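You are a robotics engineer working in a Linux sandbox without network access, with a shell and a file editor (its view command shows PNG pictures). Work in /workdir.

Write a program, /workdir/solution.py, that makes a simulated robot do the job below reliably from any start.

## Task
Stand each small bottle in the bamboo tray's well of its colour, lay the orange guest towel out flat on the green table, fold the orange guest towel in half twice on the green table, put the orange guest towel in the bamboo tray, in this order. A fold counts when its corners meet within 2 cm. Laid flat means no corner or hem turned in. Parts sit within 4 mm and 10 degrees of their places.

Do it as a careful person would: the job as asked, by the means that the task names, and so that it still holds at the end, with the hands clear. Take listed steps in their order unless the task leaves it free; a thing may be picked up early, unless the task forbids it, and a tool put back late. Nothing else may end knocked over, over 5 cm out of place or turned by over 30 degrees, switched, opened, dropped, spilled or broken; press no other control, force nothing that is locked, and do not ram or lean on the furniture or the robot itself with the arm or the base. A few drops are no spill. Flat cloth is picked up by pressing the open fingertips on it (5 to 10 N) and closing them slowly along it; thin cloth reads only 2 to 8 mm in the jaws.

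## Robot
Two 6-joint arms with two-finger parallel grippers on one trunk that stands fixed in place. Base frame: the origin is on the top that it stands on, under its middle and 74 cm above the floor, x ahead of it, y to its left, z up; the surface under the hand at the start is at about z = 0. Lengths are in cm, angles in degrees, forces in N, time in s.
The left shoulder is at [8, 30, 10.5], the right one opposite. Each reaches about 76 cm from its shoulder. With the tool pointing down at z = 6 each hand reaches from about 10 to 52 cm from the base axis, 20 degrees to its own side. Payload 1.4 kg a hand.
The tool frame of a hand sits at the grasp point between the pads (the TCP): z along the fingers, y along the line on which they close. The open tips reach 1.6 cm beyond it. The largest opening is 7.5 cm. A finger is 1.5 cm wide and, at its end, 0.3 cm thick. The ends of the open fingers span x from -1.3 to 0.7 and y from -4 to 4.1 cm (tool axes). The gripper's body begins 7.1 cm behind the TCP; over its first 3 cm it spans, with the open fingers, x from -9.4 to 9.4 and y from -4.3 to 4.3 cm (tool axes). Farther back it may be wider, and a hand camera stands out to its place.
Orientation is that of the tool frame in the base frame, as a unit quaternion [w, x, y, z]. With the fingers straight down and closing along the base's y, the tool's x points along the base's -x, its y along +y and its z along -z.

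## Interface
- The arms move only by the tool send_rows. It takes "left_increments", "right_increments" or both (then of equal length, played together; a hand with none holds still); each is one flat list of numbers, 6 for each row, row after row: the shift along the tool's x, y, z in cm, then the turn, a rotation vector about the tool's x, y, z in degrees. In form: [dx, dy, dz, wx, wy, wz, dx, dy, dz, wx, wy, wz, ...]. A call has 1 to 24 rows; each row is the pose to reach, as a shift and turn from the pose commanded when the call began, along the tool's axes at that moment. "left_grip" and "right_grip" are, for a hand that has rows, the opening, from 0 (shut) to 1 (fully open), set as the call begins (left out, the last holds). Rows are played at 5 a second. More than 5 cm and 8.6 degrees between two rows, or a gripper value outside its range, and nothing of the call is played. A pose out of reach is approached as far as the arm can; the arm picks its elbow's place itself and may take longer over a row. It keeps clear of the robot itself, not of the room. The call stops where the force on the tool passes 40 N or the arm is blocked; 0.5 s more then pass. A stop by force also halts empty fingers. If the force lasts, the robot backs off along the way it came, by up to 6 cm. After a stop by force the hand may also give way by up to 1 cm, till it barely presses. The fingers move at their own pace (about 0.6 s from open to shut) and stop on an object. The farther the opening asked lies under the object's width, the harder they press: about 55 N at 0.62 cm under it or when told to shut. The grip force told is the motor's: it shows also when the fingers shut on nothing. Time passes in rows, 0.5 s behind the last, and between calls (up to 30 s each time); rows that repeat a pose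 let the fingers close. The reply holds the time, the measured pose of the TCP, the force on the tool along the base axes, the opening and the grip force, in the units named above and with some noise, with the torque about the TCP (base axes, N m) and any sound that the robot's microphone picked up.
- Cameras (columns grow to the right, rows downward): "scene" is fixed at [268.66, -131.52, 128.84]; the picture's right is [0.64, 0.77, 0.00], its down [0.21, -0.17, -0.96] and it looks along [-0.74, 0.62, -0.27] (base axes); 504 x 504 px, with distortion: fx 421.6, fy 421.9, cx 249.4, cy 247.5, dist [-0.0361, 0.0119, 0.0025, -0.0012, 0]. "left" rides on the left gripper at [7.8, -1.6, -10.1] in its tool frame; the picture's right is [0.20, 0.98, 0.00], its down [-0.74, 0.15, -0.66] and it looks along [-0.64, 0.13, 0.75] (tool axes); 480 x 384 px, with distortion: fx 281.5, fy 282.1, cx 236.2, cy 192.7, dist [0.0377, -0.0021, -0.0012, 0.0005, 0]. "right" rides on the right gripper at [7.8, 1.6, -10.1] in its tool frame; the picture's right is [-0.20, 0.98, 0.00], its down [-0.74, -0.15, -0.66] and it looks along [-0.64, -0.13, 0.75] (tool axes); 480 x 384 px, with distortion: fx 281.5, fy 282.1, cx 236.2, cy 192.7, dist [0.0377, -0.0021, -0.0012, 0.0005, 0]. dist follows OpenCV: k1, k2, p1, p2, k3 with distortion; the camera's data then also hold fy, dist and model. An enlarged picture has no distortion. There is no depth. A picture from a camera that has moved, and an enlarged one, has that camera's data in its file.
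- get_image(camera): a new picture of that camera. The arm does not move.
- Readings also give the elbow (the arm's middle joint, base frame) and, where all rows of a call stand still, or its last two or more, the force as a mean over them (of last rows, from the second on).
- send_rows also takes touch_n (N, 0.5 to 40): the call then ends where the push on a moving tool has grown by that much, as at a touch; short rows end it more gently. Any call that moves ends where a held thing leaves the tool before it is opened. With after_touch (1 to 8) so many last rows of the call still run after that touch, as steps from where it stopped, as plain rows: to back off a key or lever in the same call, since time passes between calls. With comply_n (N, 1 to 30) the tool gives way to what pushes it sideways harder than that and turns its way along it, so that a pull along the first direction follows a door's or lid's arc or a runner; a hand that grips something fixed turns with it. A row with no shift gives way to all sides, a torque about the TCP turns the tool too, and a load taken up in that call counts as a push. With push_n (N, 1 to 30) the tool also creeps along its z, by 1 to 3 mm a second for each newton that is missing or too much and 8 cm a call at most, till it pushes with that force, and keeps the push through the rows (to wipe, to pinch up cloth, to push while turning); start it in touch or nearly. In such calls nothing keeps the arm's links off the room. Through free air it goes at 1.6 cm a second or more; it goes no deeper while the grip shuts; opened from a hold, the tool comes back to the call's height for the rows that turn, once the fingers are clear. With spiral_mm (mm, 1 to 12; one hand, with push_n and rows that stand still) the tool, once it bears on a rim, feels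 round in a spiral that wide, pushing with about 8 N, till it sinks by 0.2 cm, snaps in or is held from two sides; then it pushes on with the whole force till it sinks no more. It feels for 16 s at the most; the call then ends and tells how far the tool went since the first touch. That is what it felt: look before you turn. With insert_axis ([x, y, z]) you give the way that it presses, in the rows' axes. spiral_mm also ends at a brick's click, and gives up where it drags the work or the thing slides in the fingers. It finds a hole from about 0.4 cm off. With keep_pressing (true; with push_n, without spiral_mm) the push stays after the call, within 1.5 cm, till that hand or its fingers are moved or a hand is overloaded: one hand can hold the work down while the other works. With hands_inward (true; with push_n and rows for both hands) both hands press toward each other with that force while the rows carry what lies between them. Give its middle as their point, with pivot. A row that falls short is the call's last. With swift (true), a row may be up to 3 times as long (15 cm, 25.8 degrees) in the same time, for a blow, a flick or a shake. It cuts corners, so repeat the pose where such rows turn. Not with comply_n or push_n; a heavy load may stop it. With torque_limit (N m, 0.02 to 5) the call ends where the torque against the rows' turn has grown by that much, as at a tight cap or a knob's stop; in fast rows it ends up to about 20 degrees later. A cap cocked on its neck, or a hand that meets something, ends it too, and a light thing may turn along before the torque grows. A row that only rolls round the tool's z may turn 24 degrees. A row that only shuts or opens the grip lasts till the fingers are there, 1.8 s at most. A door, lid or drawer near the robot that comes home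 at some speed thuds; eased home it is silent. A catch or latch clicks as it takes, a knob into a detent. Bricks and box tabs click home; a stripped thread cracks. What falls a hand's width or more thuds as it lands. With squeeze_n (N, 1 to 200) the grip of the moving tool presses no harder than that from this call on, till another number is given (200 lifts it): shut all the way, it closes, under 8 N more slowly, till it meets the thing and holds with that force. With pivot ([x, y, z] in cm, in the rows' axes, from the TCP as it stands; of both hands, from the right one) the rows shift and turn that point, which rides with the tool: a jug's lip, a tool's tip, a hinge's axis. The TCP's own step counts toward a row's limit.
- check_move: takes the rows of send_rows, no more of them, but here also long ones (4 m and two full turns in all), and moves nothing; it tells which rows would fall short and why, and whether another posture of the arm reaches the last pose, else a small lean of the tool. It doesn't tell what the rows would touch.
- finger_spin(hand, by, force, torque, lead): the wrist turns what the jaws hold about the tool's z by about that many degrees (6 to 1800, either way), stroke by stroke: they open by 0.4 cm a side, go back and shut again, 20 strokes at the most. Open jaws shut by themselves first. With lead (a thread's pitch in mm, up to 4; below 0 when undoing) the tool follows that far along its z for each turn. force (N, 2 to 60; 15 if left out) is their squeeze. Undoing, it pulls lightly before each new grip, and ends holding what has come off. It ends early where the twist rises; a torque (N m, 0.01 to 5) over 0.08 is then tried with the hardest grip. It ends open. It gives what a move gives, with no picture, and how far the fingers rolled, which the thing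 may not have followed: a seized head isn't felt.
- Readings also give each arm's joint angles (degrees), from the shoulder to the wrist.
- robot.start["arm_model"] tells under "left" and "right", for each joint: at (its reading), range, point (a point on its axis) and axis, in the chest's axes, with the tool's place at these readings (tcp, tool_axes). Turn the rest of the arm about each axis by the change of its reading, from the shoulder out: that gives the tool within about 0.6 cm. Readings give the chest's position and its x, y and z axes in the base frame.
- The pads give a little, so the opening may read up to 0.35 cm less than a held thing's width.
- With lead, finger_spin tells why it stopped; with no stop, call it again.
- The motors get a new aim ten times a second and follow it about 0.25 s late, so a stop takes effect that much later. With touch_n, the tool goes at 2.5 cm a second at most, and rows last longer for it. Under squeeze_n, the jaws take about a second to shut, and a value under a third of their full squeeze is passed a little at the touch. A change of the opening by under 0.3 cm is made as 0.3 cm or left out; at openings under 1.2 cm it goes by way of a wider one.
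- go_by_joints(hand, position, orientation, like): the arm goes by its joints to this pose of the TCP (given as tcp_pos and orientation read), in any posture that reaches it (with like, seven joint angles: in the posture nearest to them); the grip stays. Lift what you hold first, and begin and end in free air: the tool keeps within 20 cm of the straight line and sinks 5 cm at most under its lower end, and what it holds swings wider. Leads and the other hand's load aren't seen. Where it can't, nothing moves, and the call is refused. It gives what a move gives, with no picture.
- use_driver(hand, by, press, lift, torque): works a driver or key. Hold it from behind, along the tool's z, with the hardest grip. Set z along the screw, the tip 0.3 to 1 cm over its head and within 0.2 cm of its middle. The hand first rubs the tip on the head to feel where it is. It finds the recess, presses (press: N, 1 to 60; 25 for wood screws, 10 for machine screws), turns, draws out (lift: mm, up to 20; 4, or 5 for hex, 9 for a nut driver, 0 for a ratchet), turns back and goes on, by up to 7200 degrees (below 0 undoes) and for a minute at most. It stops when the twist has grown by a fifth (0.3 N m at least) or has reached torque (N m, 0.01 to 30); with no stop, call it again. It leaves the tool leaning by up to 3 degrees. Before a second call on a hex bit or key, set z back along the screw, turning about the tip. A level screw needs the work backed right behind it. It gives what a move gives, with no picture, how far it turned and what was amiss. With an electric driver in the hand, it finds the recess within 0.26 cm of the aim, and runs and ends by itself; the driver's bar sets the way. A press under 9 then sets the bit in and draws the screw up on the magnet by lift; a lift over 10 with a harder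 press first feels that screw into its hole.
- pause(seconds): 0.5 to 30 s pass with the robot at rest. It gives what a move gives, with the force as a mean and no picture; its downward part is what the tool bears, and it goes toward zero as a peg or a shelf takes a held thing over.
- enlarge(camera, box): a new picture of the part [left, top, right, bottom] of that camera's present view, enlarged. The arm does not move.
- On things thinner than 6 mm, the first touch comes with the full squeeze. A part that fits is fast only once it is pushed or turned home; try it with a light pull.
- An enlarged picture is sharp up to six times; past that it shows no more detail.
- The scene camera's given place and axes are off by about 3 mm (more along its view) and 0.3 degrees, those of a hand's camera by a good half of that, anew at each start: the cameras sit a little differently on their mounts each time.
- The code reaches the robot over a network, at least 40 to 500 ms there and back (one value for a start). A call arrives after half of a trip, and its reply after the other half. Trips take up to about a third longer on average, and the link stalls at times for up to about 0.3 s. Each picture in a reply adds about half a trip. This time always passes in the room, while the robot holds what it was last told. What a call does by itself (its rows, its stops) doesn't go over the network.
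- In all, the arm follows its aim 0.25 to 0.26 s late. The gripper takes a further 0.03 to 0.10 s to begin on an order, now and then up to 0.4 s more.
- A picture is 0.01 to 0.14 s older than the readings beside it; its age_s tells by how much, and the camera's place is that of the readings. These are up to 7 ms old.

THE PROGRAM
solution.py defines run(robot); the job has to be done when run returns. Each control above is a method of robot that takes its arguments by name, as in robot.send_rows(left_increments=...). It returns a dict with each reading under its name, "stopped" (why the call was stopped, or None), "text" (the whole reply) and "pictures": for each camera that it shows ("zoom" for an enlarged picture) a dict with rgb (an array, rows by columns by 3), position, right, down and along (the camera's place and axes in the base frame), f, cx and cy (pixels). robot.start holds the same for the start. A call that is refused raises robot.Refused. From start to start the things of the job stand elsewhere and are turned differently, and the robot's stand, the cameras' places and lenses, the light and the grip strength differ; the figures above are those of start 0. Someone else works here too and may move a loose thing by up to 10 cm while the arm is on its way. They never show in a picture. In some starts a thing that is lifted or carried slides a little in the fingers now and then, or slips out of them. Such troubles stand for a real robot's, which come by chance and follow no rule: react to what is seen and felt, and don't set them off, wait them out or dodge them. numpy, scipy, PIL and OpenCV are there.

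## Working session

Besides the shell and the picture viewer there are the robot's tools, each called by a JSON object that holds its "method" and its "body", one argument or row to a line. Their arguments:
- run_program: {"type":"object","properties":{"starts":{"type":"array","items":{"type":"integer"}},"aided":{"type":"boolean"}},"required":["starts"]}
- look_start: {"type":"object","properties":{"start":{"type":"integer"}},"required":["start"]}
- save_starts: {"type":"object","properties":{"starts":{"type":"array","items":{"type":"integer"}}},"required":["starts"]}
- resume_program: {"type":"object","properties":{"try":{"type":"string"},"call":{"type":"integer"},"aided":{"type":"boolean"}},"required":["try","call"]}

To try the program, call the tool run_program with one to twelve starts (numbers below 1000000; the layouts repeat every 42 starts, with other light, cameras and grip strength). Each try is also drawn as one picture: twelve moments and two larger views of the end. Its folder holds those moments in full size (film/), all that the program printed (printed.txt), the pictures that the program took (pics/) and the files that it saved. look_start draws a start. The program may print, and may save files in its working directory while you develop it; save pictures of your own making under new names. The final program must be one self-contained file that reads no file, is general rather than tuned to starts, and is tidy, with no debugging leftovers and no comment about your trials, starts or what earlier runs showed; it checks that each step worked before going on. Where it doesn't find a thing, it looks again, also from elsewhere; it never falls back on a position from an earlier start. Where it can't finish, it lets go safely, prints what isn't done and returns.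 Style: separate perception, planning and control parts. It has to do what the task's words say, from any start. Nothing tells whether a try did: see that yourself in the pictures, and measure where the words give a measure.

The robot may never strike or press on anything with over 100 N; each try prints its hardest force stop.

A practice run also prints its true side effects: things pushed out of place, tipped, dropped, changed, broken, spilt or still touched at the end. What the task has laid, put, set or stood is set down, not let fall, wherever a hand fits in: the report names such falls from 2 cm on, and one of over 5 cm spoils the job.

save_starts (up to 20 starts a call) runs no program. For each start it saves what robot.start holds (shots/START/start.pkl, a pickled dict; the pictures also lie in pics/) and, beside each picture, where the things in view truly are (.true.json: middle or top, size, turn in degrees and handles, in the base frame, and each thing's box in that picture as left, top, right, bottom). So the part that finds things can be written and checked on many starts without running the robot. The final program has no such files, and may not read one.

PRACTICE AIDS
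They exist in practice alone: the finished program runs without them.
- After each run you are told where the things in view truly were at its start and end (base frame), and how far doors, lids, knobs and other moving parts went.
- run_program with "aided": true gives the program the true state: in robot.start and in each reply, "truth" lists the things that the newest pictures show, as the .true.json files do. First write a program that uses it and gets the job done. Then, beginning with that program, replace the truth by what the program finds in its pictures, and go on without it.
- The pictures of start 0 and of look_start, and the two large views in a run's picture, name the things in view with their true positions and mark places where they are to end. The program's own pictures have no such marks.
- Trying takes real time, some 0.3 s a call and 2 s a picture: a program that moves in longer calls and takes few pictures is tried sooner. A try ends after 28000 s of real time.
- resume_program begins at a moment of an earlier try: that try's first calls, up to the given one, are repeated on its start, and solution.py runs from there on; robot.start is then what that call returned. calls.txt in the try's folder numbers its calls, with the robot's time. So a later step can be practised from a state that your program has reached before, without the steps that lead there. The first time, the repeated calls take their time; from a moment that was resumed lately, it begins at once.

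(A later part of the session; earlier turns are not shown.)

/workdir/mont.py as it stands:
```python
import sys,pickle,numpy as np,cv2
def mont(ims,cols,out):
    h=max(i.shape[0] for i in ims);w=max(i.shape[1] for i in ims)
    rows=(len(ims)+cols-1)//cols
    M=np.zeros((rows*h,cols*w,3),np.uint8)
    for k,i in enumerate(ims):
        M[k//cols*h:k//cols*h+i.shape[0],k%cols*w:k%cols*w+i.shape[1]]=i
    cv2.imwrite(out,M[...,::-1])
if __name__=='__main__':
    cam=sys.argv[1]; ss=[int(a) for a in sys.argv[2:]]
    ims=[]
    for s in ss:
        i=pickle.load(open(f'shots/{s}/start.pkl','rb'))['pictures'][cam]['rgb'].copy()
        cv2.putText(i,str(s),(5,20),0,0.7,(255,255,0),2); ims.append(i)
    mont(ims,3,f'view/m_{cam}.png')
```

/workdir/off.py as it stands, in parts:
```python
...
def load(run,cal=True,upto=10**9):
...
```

```bash
cd /workdir && cat src/34_plan_towel.py src/50_survey.py
```

```text
PINCH_OPENING, PINCH_INSET = 3.6, 1.5
TOWEL_MOVES, LAYER_SLIP, FOLD_REACH = 45, 1.5, 49.0
GOOD_PAIR, WORST_PAIR, SHAKE_EVERY, LAYER_GAP = 4.0, 14.0, 7, 1.75
FOLD_TWISTS = (30, 30), (45, 30), (30, 45), (60, 30), (30, 60), (15, 15), (0, 0), (45, 75), (75, 45), (60, 90), (90, 60)
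SHEET_SIZES = {1: (TOWEL_LENGTH, TOWEL_WIDTH), 2: (21.4, 28.2), 3: (22.0, 14.6)}
CLOTH_HOVER, HANGING, WIDEST_SPAN = 11.0, (12.0, 43.0), 32.0


def rim_of(size):
    return evenly_spaced(np.array([[1, 1], [1, -1], [-1, -1], [-1, 1], [1, 1]]) * size / 2, 100)


def plan_site(arms, table):
    """The place for the flat towel, its length pointing away from the robot: bare, and in both hands' reach."""
    centres = np.mgrid[28:44:0.5, -32:32:0.5].reshape(2, -1).T
    rim = rim_of(SHEET_SIZES[1])
    rim = np.vstack([rim, rim[::5] * 0.7, rim[::10] * 0.3])
    found = []
    for yaw in range(-9, 22, 3):
        frame = Site(np.zeros(2), yaw)
        points = centres[:, None] + frame.point(*rim.T)[:, :2]
        room, inside = table.clutter.side_distance(points).min(axis=1), table.inside(points).min(axis=1)
        costs = 8 * np.maximum(1.2 - room, 0) + 2.5 * np.maximum(0.5 - inside, 0) + 1.5 * np.maximum(3.5 - np.minimum(room, inside), 0)
        costs += max(yaw / 12, -yaw / 6) + np.maximum(np.abs(centres[:, 1] + 3) - 10, 0) ** 2 / 12
        for arm in arms:
            far, near = (centres + frame.point(end * TOWEL_LENGTH / 2, arm.side * TOWEL_WIDTH / 2)[:2] for end in (1, -1))
            costs += np.maximum(norm(far - arm.base[:2]) - 51, 0) ** 2 / 30 + np.maximum(19 - norm(near), 0) ** 2 / 6
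            cramped = np.maximum(1.3 - norm((near - arm.base[:2]) / [9.5, 14.5]), 0)
            costs += 10 * cramped + 100 * np.maximum(cramped - 0.2, 0)
        found.append((costs.min(), Site(centres[costs.argmin()], yaw)))
    return min(found, key=lambda entry: entry[0])[1]


def landing(drop, start, end):
    """(Ahead, height) stages that lay a hanging cloth; they begin shallow, or its hem would buckle under."""
    stages = [(start, drop + 1.5), (start - 0.24 * drop, 0.94 * drop)]
    if start - end < 0.9 * drop:
        return stages + [(end + 2, 0.63 * drop), (end, 1.0)]
    return stages + [(start - 0.41 * drop, 0.83 * drop), (end + 4, 4), (end, 1.0)]


def plan_layings(site, span):
    """Ways to lay the towel, the best first, as (frame, span, stages).

    Held by a short edge, it is laid at its whole length. A long edge is turned to run along the site.
    Else the edge that hangs free, which comes to lie smooth, is laid within the hands' reach.
    """
    flap = Pinch(site.centre, UP).flap
    drop = TOWEL_LENGTH - flap
    if abs(span - (TOWEL_WIDTH - 2 * PINCH_INSET)) < 2.4:
        for shift, spare in ((0, 5.0), (0, 2.0), (1.5, 2.0), (3, 2.0)):
            yield site, span, landing(drop, TOWEL_LENGTH / 2 + shift + spare, flap + shift - TOWEL_LENGTH / 2)
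    if span > TOWEL_WIDTH:
        for turned, shift in itertools.product((-90, 90, -65, 65, -40, 40), (1, 5)):
            yield Site(site.point(shift, 0)[:2], site.yaw + turned), span, landing(TOWEL_WIDTH - flap, 14, -10.5)
    for start, end in ((22, -13), (16, -9)):
        yield site, min(span, TOWEL_WIDTH - 1), landing(drop, start, end)


def turning_over(ends, way, length, layers):
    """Waypoints that fold an edge over a cloth of this length, down onto the ends: those before a last look, and after."""
    top = 2 * layers * TOWEL_THICKNESS
    peak = [(length / 2 - 1.5, 0.69 * length)] if layers == 1 else []
    parts = [*peak, (length / 2 - 0.5, length / 2 - 7), (length / 5, top + 0.22 * length)], [(2.5, top + 3), (0, top + 0.3)]
    return [{hand: [at_height(end - back * way, z) for back, z in part] for hand, end in ends.items()} for part in parts]


@dataclass
class Fold:
    """Pinches, the points of the lower layer that they are to meet, the way there, and how far the cloth is drawn against it."""
    pinches: dict
    goals: dict
    way: np.ndarray
    length: float
    pull: float = 0.0

    def turn(self, hand):
        """How far a hand turns to end as the mirror image of its pinch."""
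        return 2 * wrap(heading(self.way) - heading(self.pinches[hand].inward))

    def outward(self, hand):
        return direction(heading(self.pinches[hand].inward) + self.turn(hand))

    def waypoints(self, shifts=None):
        shifts = shifts or dict.fromkeys(HANDS, -self.pull * self.way)
        ends = {hand: self.goals[hand] + shifts[hand] - self.outward(hand) * pinch.flap for hand, pinch in self.pinches.items()}
        over, down = turning_over(ends, self.way, self.length, self.pinches["left"].layers)
        return {hand: with_turns(points, self.turn(hand) * np.arange(1, len(points) + 1) / len(points)) for hand, points in over.items()}, down


def plan_first_fold(arms, sheet, twists, spare):
    """The near edge onto the far one, which is drawn in to easy reach; a little askew, which the second fold evens out."""
    way, pinches, goals = direction(sheet.yaw), {}, {}
    for hand in HANDS:
        near, far = (sheet.corners[end, SIDE[hand]] for end in (-1, 1))
        inward = direction(sheet.yaw - twists[hand] * SIDE[hand])
        pinches[hand] = Pinch(beside_corner(near, direction(sheet.yaw - 45 * SIDE[hand]), inward), inward)
        offset = pinches[hand].point - near
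        goals[hand] = far + offset - 2 * way * (offset @ way) + (0.45 * SIDE[hand] - LAYER_SLIP) * across(way)
    pulls = np.arange(2.0, 18.0)
    beyond = np.max([norm(goals[hand] - np.outer(pulls, way) - arms[hand].base[:2]) for hand in HANDS], axis=0) - FOLD_REACH
    return Fold(pinches, goals, way, TOWEL_LENGTH, pulls[np.maximum(beyond, 0).argmin()] + spare)


def plan_second_fold(sheet):
    """The left side of the halved towel onto the right one, so that the closed side will face the tray."""
    along = direction(sheet.yaw)
    places = {edge: {hand: sheet.corners[SIDE[hand], edge] - SIDE[hand] * (2.0 - 0.4 * SIDE[hand]) * along for hand in HANDS} for edge in (1, -1)}
    return Fold({hand: Pinch(place, -across(along), 2) for hand, place in places[1].items()},
                {hand: place + 0.7 * across(along) - 0.2 * along for hand, place in places[-1].items()}, -across(along), TOWEL_WIDTH)


def awkwardness(place, table):
    """How badly the halved towel lies for the second fold: the hands hinder each other unless it is turned to the left."""
    ahead, left = place.centre
    wanted = np.interp(left, [-20, 0, 16], [15, 27, 48])
    room = table.room(place.point(*rim_of(SHEET_SIZES[2]).T)).min()
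    return max(wanted - place.yaw, place.yaw - wanted - 10, 0) / 5 + max(abs(ahead - 32.5) - 2.5, 0) / 2 + max(2.5 - room, 0)


def plan_turnings(sheet, table):
    """Straight pulls on the left end of the fold that swing the halved towel round, the best first: (cost, pinch, waypoints, place)."""
    pinch = Pinch(sheet.corners[-1, 1] - 3 * across(direction(sheet.yaw)), direction(sheet.yaw), 2)
    hitch, options = pinch.point + 2.5 * pinch.inward, []
    arm = norm(hitch - sheet.centre)
    for bearing in range(140, 250, 10):
        step, lead = direction(sheet.yaw + bearing), heading(hitch - sheet.centre)
        way, turned = [], 0.0
        for distance in range(1, 22):
            turned += np.degrees(step @ across(direction(lead + turned)) / trailing_length(sheet.size, arm))
            way.append([*hitch + distance * step, 3.0, turned])
            place = Site(way[-1][:2] - arm * direction(lead + turned), sheet.yaw + turned)
            options.append((awkwardness(place, table) + distance / 20 + abs(bearing - 180) / 100, pinch, way[::-3][::-1], place))
    return sorted(options, key=lambda option: option[0])


def trailing_length(size, arm):
    """A flat thing towed at this distance from its middle runs as if on an axle that far behind the hitch."""
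    return arm + size @ size / 12 / arm


def plan_stowing(sheet, tray):
    """A pinch at the middle of the closed side, and waypoints that tow the folded towel square over the tray's rim."""
    middle = (sheet.corners[1, 1] + sheet.corners[-1, 1]) / 2
    pinch = Pinch(middle, -across(direction(sheet.yaw)), 4, TRAY_TOP * (tray.side_distance(middle) < 2))
    bed, length = Site(tray.bed, heading(across(tray.along))), trailing_length(sheet.size, 6.0) - 2
    first = pinch.point + pinch.inward * (length + 3)
    last = bed.point(np.clip(bed.local(first)[0] + 25, -length - 10, -length - 4), 0)[:2]
    handle = norm(last - first) / 3
    curve = BPoly(np.array([first, first - handle * pinch.inward, last - handle * direction(bed.yaw), last])[:, None], [0, 1])
    shares = np.linspace(0, 1, 10 if bed.local(last - first + bed.centre)[0] > 2 else 1)
    leads = unit(curve(shares, 1))
    hitches = np.vstack([at_height(curve(shares) + length * leads, np.minimum(4.5 + 3 * shares, 6)), bed.point(3, 0, 6),
                         bed.point(sheet.size[1] / 2 + 0.7 - pinch.flap, 0, TRAY_TOP + 0.5)])
    return pinch, with_turns(hitches, wrap(np.append(heading(leads), [bed.yaw] * 2) - heading(-pinch.inward)))


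def with_turns(points, turns=0.0):
    """Waypoints with a fourth number: how far the hand is to have turned there."""
    points = np.array(points, float)
    return points if points.shape[1] == 4 else at_radius(points, turns)


def pair_cost(first, second):
    """How unlike the two ends of the towel's short edge two corners of the outline are."""
    chord = second.tip - first.tip
    askew = sum(np.degrees(np.arccos(min((corner.edges @ unit(sign * chord)).max(), 1))) for corner, sign in ((first, 1), (second, -1)))
    spare = TOWEL_WIDTH - norm(chord)
    return first.doubt + second.doubt + min(askew / 25, 3) + max(spare, 0) / 4 + np.clip(-2 * (spare + 1.5), 0, 6)


def slanted_axes(yaw, slant):
    """Tool orientation whose camera looks toward yaw, with the fingers tipped by a plane vector of degrees."""
    return from_rotvec(at_height(-across(slant), 0)) @ tool_axes(yaw)


def yaw_and_slant(axes):
    slant = unit(axes[:2, 2]) * np.degrees(np.arccos(np.clip(-axes[2, 2], -1, 1)))
    return np.array([heading(-(slanted_axes(0, -slant) @ FINGERS_DOWN @ axes)[:, 0]), *slant])


def fingertips(place, axes):
    return place + TIP_REACH * axes[..., 2]


@dataclass
class Pinch:
    """A pinch across an edge of the cloth: one fingertip on the table just outside `point`, the other on the cloth."""
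    point: np.ndarray
    inward: np.ndarray
    layers: int = 1
    floor: float = 0.0
    outside, push, heel = 0.7, 7.0, 0.0

    @property
    def opening(self):
        return PINCH_OPENING + 0.5 * (self.layers - 1)

    @property
    def rise(self):
        """How much higher the fingertip on the cloth stands than the other."""
        return 0.1 * self.layers * (self.layers + 1)

    @property
    def flap(self):
        """How far beyond the fingertips the edge comes to lie when it is let go."""
        return self.opening - self.outside - 0.85

    def pose(self, yaw, lean):
        tipped = from_rotvec(at_height(-across(self.inward) * np.degrees(self.rise / self.opening), 0))
        axes = tipped @ tool_axes(yaw, lean)
        sideways = self.heel * np.clip(lean / 20, -1, 1) - 0.3
        middle = self.point + self.inward * (self.opening / 2 - self.outside) + sideways[..., None] * direction(yaw)
        return at_height(middle, self.floor + self.rise / 2) - TIP_REACH * axes[..., 2], axes


class CornerPinch(Pinch):
    """A pinch at a loose corner; where the hand leans, it aims with the fingertips' lower edge."""
    heel = 0.7


@dataclass
class TopPinch(Pinch):
    """A pinch with both fingertips on the cloth, which takes its top layer only; it feels its way down from high up."""
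    floor: float = TRAY_TOP + 0.3
    opening, outside = 6.0, 3.0


@dataclass
class LayerPinch(Pinch):
    """A pinch across the edge of a stack's top layer: the outer fingertip passes over the layers below."""
    rise: float = 0.0
    opening, push = 3.8, 5.0


def plan_evening(outline, sheet, floor, limit):
    """A pinch and waypoints that draw the top layer outward, if those below stick out by more than a limit.

    The halved towel's top layer slides freely. That of the quartered one is pulled till its fold is tight.
    """
    key, top = (1, 1 if outline.layers == 2 else -1), floor + 0.5 * outline.layers + 0.2
    end, along, gap = outline.top_edge(sheet, key, top)
    if gap < limit:
        return None
    back, inward = sheet.edges(key)
    run, pull = (2.5, gap - 0.7) if outline.layers == 2 else (8.0, 3.2)
    pinch = LayerPinch(end + run * along, inward, 1, top, -0.2 * outline.layers)
    goal = pinch.point + (pinch.flap + 0.6 - pull) * inward + 0.35 * back
    return pinch, with_turns([at_height(goal, top + 1.1), at_height(goal, top + 0.4)])


def beside_corner(tip, middle, inward):
    """Where a pinch that closes along `inward` takes a corner whose middle runs off along `middle`."""
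    return tip + PINCH_INSET * np.sqrt(2) * (middle - inward * (middle @ inward))


def corner_pinches(corner, wanted, depth):
    """The ways to pinch a corner at some depth, each with a cost for closing along another direction than the wanted one."""
    middle = unit(corner.edges.sum(axis=0))
    half = np.degrees(np.arccos(middle @ corner.edges[0]))
    for turned in np.linspace(-1, 1, 5) * min(half, 90 - half):
        inward = direction(heading(middle) + turned)
        pinch = CornerPinch(beside_corner(corner.tip + depth * middle, middle, inward), inward)
        yield pinch, np.degrees(np.arccos(min(abs(inward @ wanted), 1))) / 4


def top_pinches(outline):
    """Top pinches with their costs: near the corners, or else anywhere."""
    for corner in outline.corners[:6]:
        middle = unit(corner.edges.sum(axis=0))
        yield TopPinch(corner.tip + 6.5 * middle, middle), 5 * corner.doubt
    cells = FINE_CELLS[::20, ::20]
    for cell in cells[outline.outside(cells) < -3.5][::3]:
        yield TopPinch(cell, direction(0)), 40


def hovering(arm, joints):
    place, axes = arm.pose(joints)
    return arm.reach(at_height(place, CLOTH_HOVER), axes)


def plan_pinches(arms, choices, clearances):
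    """For each hand, one of its (pinch, cost) choices and a posture for it, clear of the other hand; and the cost."""
    yaws, leans = np.mgrid[-90:91:180, -12:37:4].reshape(2, -1)
    options = {}
    for hand, pinches in choices.items():
        rated = []
        for pinch, extra in pinches:
            joints, costs = rated_postures(arms[hand], *pinch.pose(heading(pinch.inward) + yaws, leans), clearances[hand])
            rated += zip(costs + extra + np.abs(leans) / 5, itertools.repeat(pinch), joints)
        options[hand] = sorted(rated, key=lambda option: option[0])[:60]
    costs = sum(np.ix_(*([option[0] for option in options[hand]] for hand in options)))
    if len(options) == 2:
        postures = {hand: np.array([option[2] for option in options[hand]]) for hand in options}
        for stage in (postures, {hand: hovering(arms[hand], joints) for hand, joints in postures.items()}):
            first, second = (arms[hand].all_spheres(joints, PINCH_OPENING)[:, 7:] for hand, joints in stage.items())
            gaps = sphere_gap(first[:, None], second) - 1.0
            costs = np.where(gaps < 0.1, np.inf, costs + 5 * np.maximum(2 - gaps, 0))
    if costs.min() == np.inf:
        return None, np.inf
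    best = np.unravel_index(costs.argmin(), costs.shape)
    return {hand: options[hand][index][1:] for hand, index in zip(options, best)}, costs.min()


def plan_carrying(arms, starts, tips, yaws, gaps):
    """Joint paths that take the fingertips of one or both hands through points (step, hand, xyz).

    The hands stay as upright, and as near their yaws (step, hand), as their joints and the gaps allow.
    Each hand's yaw and slant are sought as seen from its shoulder, where they change least.
    """
    bearings = heading(tips - [arm.base for arm in arms])
    first = np.array([yaw_and_slant(turn(2, -bearing) @ arm.pose(joints)[1]) for arm, joints, bearing in zip(arms, starts, bearings[0])])
    firmness = np.interp(tips[..., 2:], [4, 16], [1 / 8, 1 / 30])
    steps = norm(np.diff(tips, axis=0)).max(axis=1) + 0.3
    smoothing = np.kron(np.diff(np.eye(len(tips)), axis=0) / (3 * np.sqrt(steps))[:, None], np.eye(first.size))

    def postures(angles):
        axes = turn(2, bearings) @ slanted_axes(angles[..., 0], angles[..., 1:])
        places = tips - TIP_REACH * axes[..., 2]
        return np.stack([arm.solve(places[..., i, :], axes[..., i, :, :]) for i, arm in enumerate(arms)], -2)

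    def strains(angles):
        joints = postures(angles)
        awry = np.concatenate([wrap(angles[..., :1] + (bearings - yaws)[..., None]), angles[..., 1:]], -1) * firmness
        beyond = np.maximum(7 - np.minimum(joints - JOINT_LOW, JOINT_HIGH - joints), 0)
        close = 4 * np.maximum(1.5 - gaps(joints), 0)[..., None]
        return np.concatenate([awry, beyond, close], -1).reshape(angles.shape[:-2] + (-1,))

    def unpacked(values):
        return np.concatenate([first.ravel(), values]).reshape(tips.shape)

    def misfits(values):
        return np.concatenate([strains(unpacked(values)).ravel(), smoothing @ unpacked(values).ravel()])

    def slopes(values):
        nudges = 0.2 * np.eye(first.size).reshape(-1, 1, *first.shape)
        changes = (strains(unpacked(values) + nudges) - strains(unpacked(values) - nudges)) / 0.4
        return np.vstack([block_diag(*changes.transpose(1, 2, 0)), smoothing])[:, first.size:]

    guesses = np.tile(first * [1, 0, 0], (40, len(tips), 1, 1))
    guesses[..., 1] = 3.0 * np.arange(40)[:, None, None]
    upright = np.minimum(Arm.joint_margin(postures(guesses)), 5).argmax(axis=0)
    guess = np.take_along_axis(guesses, upright[None, ..., None], 0)[0]
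    best = least_squares(misfits, guess[1:].ravel(), slopes, ftol=1e-3, max_nfev=60)
    return postures(unpacked(best.x))

# ======================================================================================
# The job
# ======================================================================================


def persist(step, attempts, recover=None):
    """Runs a step until it works out, with a recovery before each new attempt."""
    for attempt in range(attempts):
        try:
            if attempt and recover:
                recover()
            return step()
        except Setback as setback:
            if attempt == attempts - 1:
                raise
            print(f"Trying again: {setback}.")


class Scene:
    """What the robot knows of the table, and the looking that keeps it up to date."""

    def __init__(self, skills):
        self.skills = skills
        self.table = self.tray = None
        self.bottles = {}

    def blocks(self, without=None):
        """The obstacles on the table, less the bottle of one colour."""
        bottles = [bottle.block() for colour, bottle in self.bottles.items() if colour != without]
        if without and self.bottles[without].stands:
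            return [self.table.clutter, self.tray.block] + bottles
        clutter = self.table.clutter.without(self.bottles[without].block(), 5.5) if without else self.table.clutter
        return [clutter.without(self.tray.block, 2.5), self.tray.walls] + bottles

    def is_seated(self, colour):
        bottle = self.bottles[colour]
        return bottle.stands and norm(bottle.foot - at_height(self.tray.wells[colour], TRAY_FLOOR)) < 0.9

    def cover(self, hand, cells, most, distances=(35, 60)):
        """Views by one hand that together show as many of these points as they can."""
        joints, shown, fineness = self.skills.viewpoints(hand, cells, distances, 45)
        shown &= fineness > 0.3
        views = []
        while len(views) < most and shown.sum(axis=1).max(initial=0) > len(cells) / 80:
            best = (shown.sum(axis=1) / len(cells) - joint_distance(joints, self.skills.joints(hand)) / 6000).argmax()
            views.append(self.skills.view_from(hand, joints[best]))
            shown = shown & ~shown[best]
        return views

    def scan(self):
        """Views of the whole workspace, each arm covering its own side."""
        views = []
        for hand in HANDS:
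            cells = at_height(np.mgrid[6:66:4, -8:72:4].reshape(2, -1).T * [1, SIDE[hand]], 0)
            views += self.cover(hand, cells[norm(cells - self.skills.arms[hand].base) > 14], 5)
            self.skills.park(hand)
        return views

    def study(self, hand, places, count, distances, steepness):
        """Views of some points from very different postures."""
        joints, shown, _ = self.skills.viewpoints(hand, places, distances, steepness)
        if not shown.any():
            return []
        share = shown.mean(axis=1)
        postures = diverse(joints[share >= 0.8 * share.max()], count, self.skills.joints(hand))
        return [self.skills.view_from(hand, posture) for posture in postures]

    def survey(self):
        """Finds the wells and the bottles, calibrates both arms on them and maps the table."""
        arms = list(self.skills.arms.values())
        scan = self.scan()
        sightings = [sighting for view in scan for sighting in sight_landmarks(view)]
        places = agreed_places(sightings)
        groups = [np.array([place for name, place in places.items() if name[0] == kind]) for kind in ("well", "cap")]
        if not all(len(group) for group in groups):
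            raise Setback("the wells or the bottles are not to be seen")
        for hand in HANDS:
            near, far = sorted(groups, key=lambda group: -SIDE[hand] * group[:, 1].mean())
            views = self.study(hand, near, 9, (18, 40), 45) + self.study(hand, far, 2, (28, 50), 35)
            sightings += [sighting for view in views for sighting in sight_landmarks(view)]
            self.skills.park(hand)
        places, misses = calibrate(arms, sightings)
        if np.mean(misses < 3) < 0.8 or len(places) < 2 * len(COLOURS):
            raise Setback("the views of the wells and the bottles do not agree")
        self.bottles = {colour: bottle_under(places["cap", colour]) for colour in COLOURS}
        self.tray = Tray({colour: places["well", colour] for colour in COLOURS}, scan)
        self.table = TableMap(scan)

    def sight_wells(self, views, reach):
        """Pairs of where a well was and where its ring, or the bottle in it, shows now."""
        pairs = []
        for view, (colour, well) in itertools.product(views, self.tray.wells.items()):
            seen = find_well(view, colour, well, reach, 0.45)
            if seen is None and self.is_seated(colour):
                seen = find_cap(view, colour, TRAY_FLOOR + BOTTLE_HEIGHT, well, reach + 1)
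            if seen is not None:
                pairs.append((well[:2], seen[:2]))
        return np.array(pairs).reshape(-1, 2, 2)

    def find_tray(self):
        """Looks for the row of wells again; bottles that stand in it have moved with it."""
        seated = [colour for colour in COLOURS if self.is_seated(colour)]
        for spread in (5, 12):
            wells = np.array(list(self.tray.wells.values()))
            hand = nearest_hand(wells.mean(axis=0))
            around = (wells[[0, -1], None] + at_height(spread * direction(np.arange(0, 360, 90)), 0)).reshape(-1, 3)
            views = self.study(hand, np.vstack([wells, around]), 3, (22, 45), 50)
            self.skills.park(hand)
            move = fit_plane_move(self.sight_wells(views, 13))
            if move is not None:
                self.tray = Tray({colour: at_height(move(well), TRAY_TOP) for colour, well in self.tray.wells.items()}, views)
                self.bottles.update({colour: Bottle(at_height(self.tray.wells[colour], TRAY_FLOOR), UP) for colour in seated})
                return views
        raise Setback("the wells are not to be seen")

    def check_wells(self):
        """Looks for each bottle whose cap does not show over its well."""
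        missing = set(COLOURS)
        for _ in range(2):
            views = self.find_tray()
            for view, colour in itertools.product(views, list(missing)):
                well = self.tray.wells[colour]
                cap = find_cap(view, colour, TRAY_FLOOR + BOTTLE_HEIGHT, well, 2.0)
                if cap is not None and norm((cap - well)[:2]) < 0.9:
                    missing.discard(colour)
            if not missing:
                return
        scan = self.scan()
        for colour in missing:
            self.find_bottle(colour, scan)

    def find_bottle(self, colour, scan):
        """Looks for a bottle where it last was, then wherever its colour shows."""
        last = self.bottles[colour].point(GRIP_HEIGHT)
        patches = [place for view in scan for place in view.patches(colour, 3.0, 25)]
        places = [last] + sorted(patches, key=lambda place: norm(place - last))
        for _ in range(4):
            if not places:
                break
            place, hand = places[0], nearest_hand(places[0])
            targets = np.vstack([plane_grid(place, 4, 4, z).reshape(-1, 3) for z in (0, BOTTLE_HEIGHT)])
            views = self.study(hand, targets, 4, (20, 36), 58)
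            self.skills.park(hand)
            bottle = views and (find_standing_bottle(views, colour, place) or find_lying_bottle(views, colour, place))
            if bottle:
                self.bottles[colour] = bottle
                return
            places = [other for other in places if norm((other - place)[:2]) > 6]
        raise Setback(f"the {colour} bottle is not to be seen")

    def review(self):
        """Maps the table anew and looks for the tray and for each bottle that is not where it was."""
        scan = self.scan()
        self.table = TableMap(scan)
        self.find_tray()
        for colour, bottle in self.bottles.items():
            caps = [find_cap(view, colour, bottle.cap[2], bottle.cap, 2.0) for view in scan if bottle.stands]
            if not self.is_seated(colour) and not any(cap is not None and norm(cap - bottle.cap) < 0.5 for cap in caps):
                self.find_bottle(colour, scan)

    def map_middle(self):
        """Maps the table between the arms anew, with second looks at what has not shown."""
        views, cells = [], at_height(np.mgrid[8:64:2, -50:51:2].reshape(2, -1).T, 0)
        cells = cells[(self.table.inside(cells) > -1) | (cells[:, 0] < 30)]
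        for most in (3, 2, 1):
            for hand in HANDS:
                own = cells[cells[:, 1] * SIDE[hand] > -4]
                if len(own) > 5:
                    views += self.cover(hand, own, most)
                    self.skills.park(hand)
            self.table = TableMap(views)
            cells = self.table.unseen[::5]
            cells = cells[(cells[:, 0] > 13) & (np.abs(cells[:, 1]) < 45) & (self.tray.side_distance(cells) > 0)]
        return views
```

View /workdir/runs/072_start74/film.png

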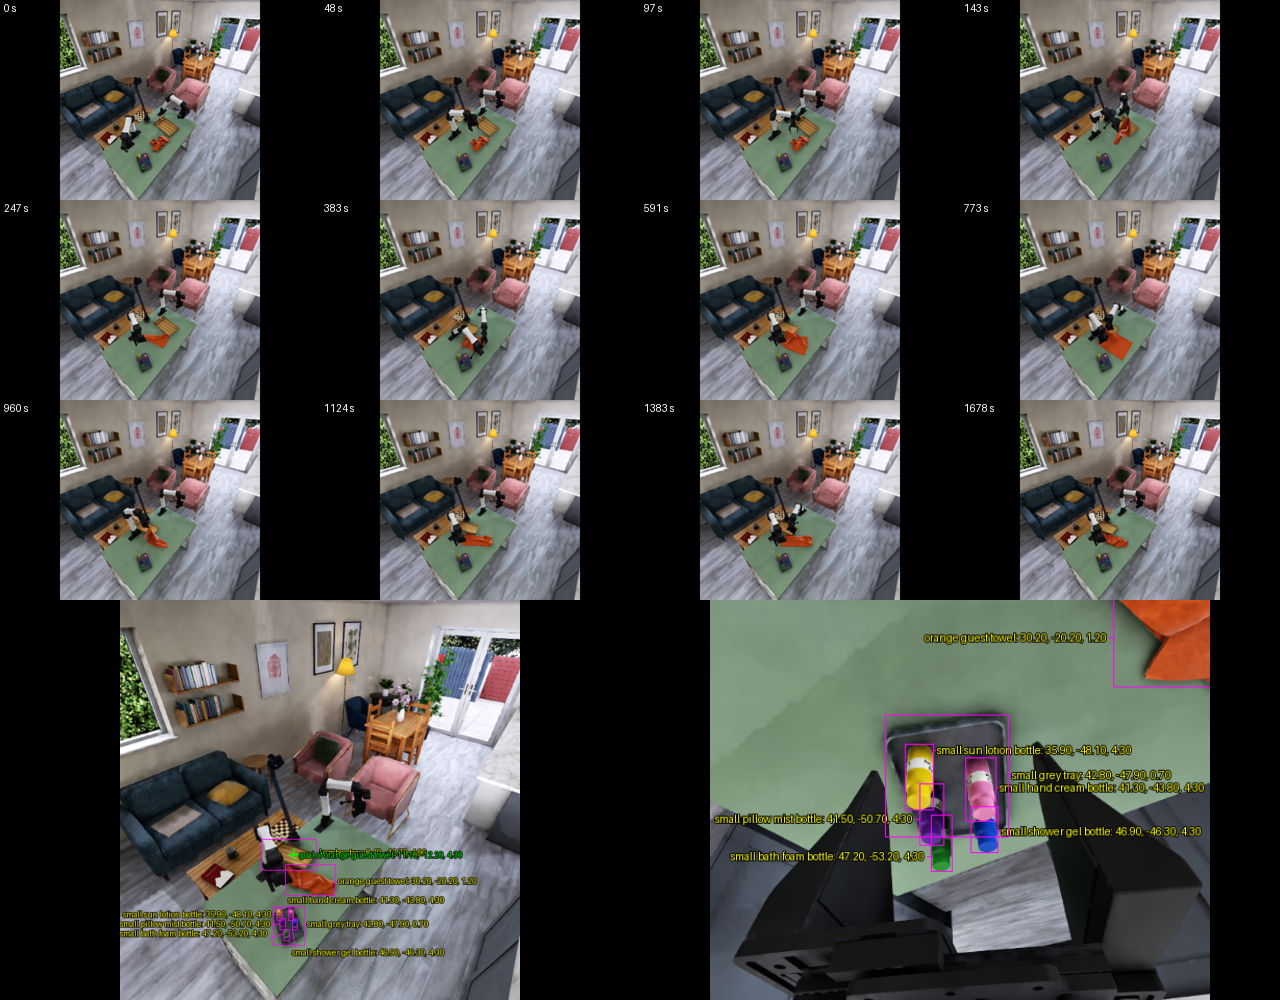

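```bash
cd /workdir && ls runs/072_start74/pics | head -80; cat off.py; cat src/22_map.py
```

```text
000_left.json
000_left.png
000_right.json
000_right.png
000_scene.json
000_scene.png
005_left.json
005_left.png
009_left.json
009_left.png
012_left.json
012_left.png
018_right.json
018_right.png
022_right.json
022_right.png
026_right.json
026_right.png
031_right.json
031_right.png
035_right.json
035_right.png
042_right.json
042_right.png
048_right.json
048_right.png
054_right.json
054_right.png
058_right.json
058_right.png
062_right.json
062_right.png
065_right.json
065_right.png
072_left.json
072_left.png
073_right.json
073_right.png
120_right.json
120_right.png
123_right.json
123_right.png
128_right.json
128_right.png
132_right.json
132_right.png
135_right.json
135_right.png
141_left.json
141_left.png
142_right.json
142_right.png
178_right.json
178_right.png
183_right.json
183_right.png
186_right.json
186_right.png
189_right.json
189_right.png
192_right.json
192_right.png
197_left.json
197_left.png
198_right.json
198_right.png
231_right.json
231_right.png
235_right.json
235_right.png
239_right.json
239_right.png
243_right.json
243_right.png
246_right.json
246_right.png
250_left.json
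250_left.png
251_right.json
251_right.png
import sys,pickle,time,glob,re,os
_src=''.join(open(f).read() for f in sorted(glob.glob('/workdir/src/[0-9]*.py')))
exec(_src,globals())
np.set_printoptions(precision=2,suppress=True,linewidth=170)
from mont import mont
def load(run,cal=True,upto=10**9):
    start,log=pickle.load(open(f'/workdir/runs/{run}/log.pkl','rb'));arms={h:Arm(h,start) for h in HANDS};cams={h:Camera(arms[h],start['pictures'][h]) for h in HANDS}
    V=[]
    for h,r in log:
        v=View(cams[h],r['pictures'][h]);v.n=r.get('n',0);v.truth=r.get('truth');v.rgb=r['pictures'][h]['rgb'];V.append(v)
    L=None
    f=f'/workdir/runs/{run}/state.pkl'
    if os.path.exists(f):
        st=pickle.load(open(f,'rb'))
        for h in HANDS: arms[h].set_errors(st['errors'][h])
        L=st
    elif cal:
        S=[s for v in V if v.n<=upto for s in sight_landmarks(v)];L,e=calibrate(list(arms.values()),S)
    return arms,V,L
def u8(v): return (np.clip(v.image,0,1)*255).astype(np.uint8)


MAP_STEP, MAP_ORIGIN = 0.5, np.array([-6.0, -84.0])
MAP_CELLS = at_height(MAP_ORIGIN + np.moveaxis(np.indices((150, 345)), 0, -1) * MAP_STEP, 0)


def round_kernel(radius):
    return cv2.getStructuringElement(cv2.MORPH_ELLIPSE, (2 * radius + 1, 2 * radius + 1))


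def closed(mask, radius):
    return cv2.morphologyEx(mask.astype(np.uint8), cv2.MORPH_CLOSE, round_kernel(radius)) > 0


def opened(mask, radius):
    return cv2.morphologyEx(mask.astype(np.uint8), cv2.MORPH_OPEN, round_kernel(radius)) > 0


def largest_part(mask):
    labels, count = ndimage.label(mask)
    return labels == 1 + np.bincount(labels.ravel())[1:].argmax() if count else mask


def distance_from(mask, step=MAP_STEP):
    """A function that gives the level distance of points from the marked cells; negative inside."""
    field = np.full(mask.shape, 99.0)
    if mask.any():
        field = (ndimage.distance_transform_edt(~mask) - ndimage.distance_transform_edt(mask) + mask - 0.5) * step

    def lookup(points):
        cells = (np.asarray(points)[..., :2] - MAP_ORIGIN) / step
        return ndimage.map_coordinates(field, cells.reshape(-1, 2).T, order=1, mode="nearest").reshape(cells.shape[:-1])

    return lookup


class TableMap:
    """The table from above: what is bare, what the towel covers and where other things stand."""

    def __init__(self, views):
        bare, seen = np.zeros((2,) + MAP_CELLS.shape[:2], bool)
        towel, bamboo = np.zeros((2,) + bare.shape)
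        for view in views:
            rays = view.pose[0] - MAP_CELLS
            steep = rays[..., 2] / norm(rays) > 0.45
            bare |= steep & (view.sample(view.mask("table"), MAP_CELLS) > 0.9)
            seen |= steep & (view.sample(view.lit, MAP_CELLS) > 0.9)
            towel += steep * view.sample(view.mask("towel"), MAP_CELLS)
            bamboo += steep * view.sample(view.mask("bamboo"), MAP_CELLS)
        self.towel = largest_part(opened((towel > 0.5 + bamboo) & ~bare, 2))
        free = closed(opened(closed(bare | self.towel, 2), 4), 2)
        top = np.zeros(free.shape, np.uint8)
        cv2.fillConvexPoly(top, cv2.convexHull(cv2.findNonZero(free.astype(np.uint8))), 1)
        self.room = distance_from(~free)
        self.inside = distance_from(top == 0)
        self.clutter = Block(TRAY_TOP, distance_from(opened((top > 0) & ~free, 2)))
        self.heap = Block(7.0, distance_from(self.towel))
        self.unseen = MAP_CELLS[(top > 0) & ~free & ~seen]


class Tray:
    """The bamboo tray, placed by its row of wells; `along` points from the wells to the bed."""

    def __init__(self, wells, views):
        self.wells = dict(wells)
        places = np.array(list(wells.values()))[:, :2]
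        middle = places.mean(axis=0)
        sides = np.outer([1, -1], across(np.linalg.svd(places - middle)[2][0]))
        probes = at_height(middle + sides[:, None] * np.arange(5, 25)[:, None], TRAY_FLOOR)
        self.along = sides[sum(view.sample(view.mask("bamboo"), probes).sum(axis=1) for view in views).argmax()]
        self.centre = middle + WELL_ROW_OFFSET * self.along
        self.bed = self.centre + BED_OFFSET * self.along
        self.block = Block(TRAY_TOP, self.side_distance)
        self.walls = Block(TRAY_TOP, lambda points: np.maximum(self.side_distance(points), -self.bed_distance(points)))

    def side_distance(self, points):
        return Site(self.centre, heading(self.along)).box_distance(points, (TRAY_LENGTH, TRAY_WIDTH))

    def bed_distance(self, points):
        return Site(self.bed, heading(self.along)).box_distance(points, BED_SIZE)


def looks_bare(view, spot):
    points = plane_grid(spot, 2.5, 0.5, 0)
    return view.sample(view.mask("towel") + view.mask("bamboo") / 5, points).mean() < 0.08


def fit_plane_move(pairs):
    """The turn and shift on which most (before, after) pairs of points agree, as a function, or None."""
    def fitted(before, after):
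        before, after = before @ [1, 1j], after @ [1, 1j]
        twist = np.exp(1j * np.angle(np.sum((after - after.mean()) * np.conj(before - before.mean()))))

        def move(points):
            moved = (points[..., :2] @ [1, 1j] - before.mean()) * twist + after.mean()
            return np.stack([moved.real, moved.imag], -1)

        return move

    votes = [norm(fitted(*np.stack(two, 1))(pairs[:, 0]) - pairs[:, 1]) < 0.5
             for two in itertools.combinations(pairs, 2) if norm(two[0][0] - two[1][0]) > 6]
    agreed = pairs[max(votes, key=np.sum, default=np.zeros(len(pairs), bool))]
    return fitted(agreed[:, 0], agreed[:, 1]) if len(agreed) > 3 else None
```

```bash
cd /workdir && cat exp/common.py | head -90; cat > t90.py <<'E'
from off import *
run=sys.argv[1]
arms,V,L=load(run)
for v in V:
    if v.n>int(sys.argv[2]):break
    t=[o for o in v.truth or [] if 'bamboo' in o['name']]
    if t: print(v.n,t[0]['centre'],t[0].get('turn'),end=' | ')
print()
T=pickle.load(open(f'runs/{run}/trace.pkl','rb'));print(type(T),len(T),T[0] if len(T) else 0)
E
python3 t90.py 072_start74 200
```

```text
# ---------------- dev helpers
import time,pickle,os,sys
np.set_printoptions(precision=2,suppress=True,linewidth=170)
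class Dev:
    def __init__(s,robot,m=None):
        s.r=robot;s.t0=time.time();s.truth=robot.start.get('truth')
        if 'left' not in robot.start.get('pictures',{}) or 'right' not in robot.start.get('pictures',{}):
            P={}
            for h in HANDS: r=robot.get_image(camera=h);P[h]=r['pictures'][h]
            robot.start=dict(robot.pause(seconds=0.5));robot.start['pictures']=P
        s.m=m or Motion(robot)
    def say(s,tag,*hands):
        l=s.m.readings
        for h in hands or HANDS:
            p,R=s.m.pose(h);print(f"{tag} {h[0]} t={l['clock']:.0f} p={p} z={R[:,2]} F={s.m.force(h)} w={l[h+'_width']} g={l[h+'_grip_force']} {l['stopped'] or ''}",flush=True)
    def zoom(s,c=(33,0,8),half=36):
        k=s.sc=getattr(s,'sc',None) or s.r.start['pictures'].get('scene') or s.r.get_image(camera='scene')['pictures']['scene']
        X=np.array([k['right'],k['down'],k['along']])@(np.array(c)-k['position']);u=X[:2]/X[2]*k['f']+[k['cx'],k['cy']];r=half/X[2]*k['f']
        r=s.r.enlarge(camera='scene',box=[int(v) for v in np.clip([u[0]-r,u[1]-r,u[0]+r,u[1]+r],0,503)])
        if r.get('truth'): s.truth=r['truth']
    def pic(s,h):
        r=s.r.get_image(camera=h)
        if r.get('truth'): s.truth=r['truth']
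        return r['pictures'][h]
    def towel(s,tag='',**kw):
        s.zoom(**kw)
        for o in s.truth or []:
            if 'towel' in o['name']:
                C=np.array(o['own_corners']);print(tag,'TOWEL',o['own_corners'],'top',o['top_z'],'open',o['lies_open'],'edges',norm(C-np.roll(C,-1,0)),flush=True);return C
    def goq(s,goals):
        s.m.follow({h:np.linspace(s.m.joints(h),q,40) for h,q in goals.items()})
    def pinch(s,T,opening=3.5,push=7,look=False,above=4):
        """T: hand -> (xy, axes)"""
        m=s.m
        m.glide({h:[(at_height(p,2+above),R)] for h,(p,R) in T.items()},grips={h:opening for h in T})
        m.shift({h:-UP*(above-1.5) for h in T});s.say('near',*T)
        m.hold_still(T,10,push_n=push);s.say('push',*T)
        if look:[s.pic(h) for h in T]
        m.set_jaws({h:0 for h in T},6,push_n=push);s.say('shut',*T)
REST=np.array([0,-5,95,85,0,0.])
class Tap:
    def __init__(s,r): s.r=r;s.log=[];s.start=r.start;s.Refused=r.Refused;s.n=0;s.truth=None;s.trace=[]
    def __getattr__(s,n):
        f=getattr(s.r,n)
        def g(**k):
            r=f(**k);s.n+=1
            if r.get('truth'): s.truth=r['truth']
            if n=='get_image' and k['camera']!='scene': s.log.append((k['camera'],{'pictures':r['pictures'],'truth':r.get('truth'),'n':s.n}))
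            if 'clock' in r: s.trace.append((s.n,n,k,{a:b for a,b in r.items() if a not in('pictures','truth','text')}))
            if r.get('stopped') and 'sank and' not in r['stopped']: print('STOPPED',s.n,r['stopped'][:90])
            return r
        return g
    def save(s): pickle.dump((dict(s.start),s.log),open('log.pkl','wb'));pickle.dump(s.trace,open('trace.pkl','wb'))

def save_state(k,sc,name='state.pkl'):
    pickle.dump(dict(errors={h:k.arms[h].errors for h in HANDS},wells=sc.tray.wells,along=sc.tray.along,bottles={c:(b.foot,b.axis) for c,b in sc.bottles.items()}),open(name,'wb'))
def restore(robot,run):
    """Skills and Scene of an earlier run, for a resumed program"""
    start,log=pickle.load(open(f'/workdir/runs/{run}/log.pkl','rb'));st=pickle.load(open(f'/workdir/runs/{run}/state.pkl','rb'))
    now=robot.pause(seconds=0.5);robot.start=start;k=Skills(robot);k.readings=now
    for h in HANDS:k.arms[h].set_errors(st['errors'][h])
    sc=Scene(k);scan=[View(k.cameras[h],r['pictures'][h]) for h,r in log[:10]]
    sc.table=TableMap(scan);sc.tray=Tray(st['wells'],scan);sc.tray.__init__(st['wells'],scan);sc.bottles={c:Bottle(*b) for c,b in st['bottles'].items()}
    save_state(k,sc);return k,sc
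def guarded(f):
    def run(robot):
        import traceback
        robot=Tap(robot)
        try: f(robot)
        except Exception as e: print('FAILED',robot.n,repr(e),[f'{t.name}:{t.lineno}' for t in traceback.extract_tb(e.__traceback__)][1:])
        finally: robot.save()
    return run
4 [28.9, 11.1, 1.3] None | 7 [28.9, 11.1, 1.3] None | 10 [28.9, 11.1, 1.3] None | 14 [28.9, 11.1, 1.3] None | 17 [28.9, 11.1, 1.3] None | 20 [28.9, 11.1, 1.3] None | 24 [28.9, 11.1, 1.3] None | 27 [28.9, 11.1, 1.3] None | 32 [28.9, 11.1, 1.3] None | 37 [28.9, 11.1, 1.3] None | 41 [28.9, 11.1, 1.3] None | 44 [28.9, 11.1, 1.3] None | 47 [28.9, 11.1, 1.3] None | 50 [28.9, 11.1, 1.3] None | 54 [28.9, 11.1, 1.3] None | 55 [28.9, 11.1, 1.3] None | 93 [28.9, 11.1, 1.3] None | 96 [28.9, 11.1, 1.3] None | 100 [28.9, 11.1, 1.3] None | 103 [28.9, 11.1, 1.3] None | 106 [28.9, 11.1, 1.3] None | 111 [28.9, 11.1, 1.3] None | 112 [28.9, 11.1, 1.3] None | 143 [10.9, -11.3, 4.9] None | 147 [10.6, -11.9, 4.9] None | 150 [10.6, -11.9, 4.9] None | 153 [10.6, -11.9, 4.9] None | 156 [10.6, -11.9, 4.9] None | 160 [10.6, -11.9, 4.9] None | 161 [10.6, -11.9, 4.9] None | 190 [10.5, -11.8, 5.0] None | 194 [10.3, -11.9, 4.9] None | 198 [10.3, -11.9, 4.9] None | 
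<class 'list'> 614 (1, 'pause', {'seconds': 0.5}, {'stopped': None, 'clock': 1.3, 'left_tcp_pos': [39.7, 29.76, 13.08], 'left_orientation': [-0.003, -0.001, 1.0, -0.001], 'left_wrist_force': [0.3, 0.0, -0.7], 'left_mean force': [0.01, -0.01, 0.18], 'left_ft_torque': [-0.01, 0.0, 0.01], 'left_width': 7.5, 'left_grip_force': 0.1, 'left_joint angles': [0.3, 24.9, 0.0, 72.8, 82.6, 89.9, 0.4], 'left_elbow': [19.1, 29.91, 34.42], 'right_tcp_pos': [17.82, -53.1, 13.07], 'right_orientation': [-0.004, 0.0, 1.0, -0.002], 'right_wrist_force': [0.3, -0.1, 0.0], 'right_mean force': [-0.21, 0.21, 0.12], 'right_ft_torque': [0.0, 0.01, -0.01], 'right_width': 7.5, 'right_grip_force': 0.0, 'right_joint angles': [-54.6, 2.2, 0.0, 101.1, 76.7, 90.5, -54.6], 'right_elbow': [7.7, -32.5, 36.9], 'chest position': [-0.01, 0.01, 10.5], 'chest axes': [[1.0, 0.0, 0.0], [0.0, 1.0, 0.0], [0.0, 0.0, 1.0]]})
```

```bash
cd /workdir && cat mont.py; ls runs/072_start74/pics | grep o_ | head -30; python3 - <<'E'
import cv2,glob,numpy as np
f=sorted(glob.glob('/workdir/runs/072_start74/pics/o_*.png'))[:6]
im=[cv2.resize(cv2.imread(x),(400,400)) for x in f]
cv2.imwrite('/tmp/m.png',np.vstack([np.hstack(im[:3]),np.hstack(im[3:6])]));print(f)
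E
```

```text
import sys,pickle,numpy as np,cv2
def mont(ims,cols,out):
    h=max(i.shape[0] for i in ims);w=max(i.shape[1] for i in ims)
    rows=(len(ims)+cols-1)//cols
    M=np.zeros((rows*h,cols*w,3),np.uint8)
    for k,i in enumerate(ims):
        M[k//cols*h:k//cols*h+i.shape[0],k%cols*w:k%cols*w+i.shape[1]]=i
    cv2.imwrite(out,M[...,::-1])
if __name__=='__main__':
    cam=sys.argv[1]; ss=[int(a) for a in sys.argv[2:]]
    ims=[]
    for s in ss:
        i=pickle.load(open(f'shots/{s}/start.pkl','rb'))['pictures'][cam]['rgb'].copy()
        cv2.putText(i,str(s),(5,20),0,0.7,(255,255,0),2); ims.append(i)
    mont(ims,3,f'view/m_{cam}.png')
o_051.png
o_108.png
o_157.png
o_205.png
o_255.png
o_307.png
o_356.png
o_402.png
o_445.png
o_502.png
o_536.png
o_570.png
o_600.png
o_620.png
o_651.png
o_688.png
o_729.png
['/workdir/runs/072_start74/pics/o_051.png', '/workdir/runs/072_start74/pics/o_108.png', '/workdir/runs/072_start74/pics/o_157.png', '/workdir/runs/072_start74/pics/o_205.png', '/workdir/runs/072_start74/pics/o_255.png', '/workdir/runs/072_start74/pics/o_307.png']
```

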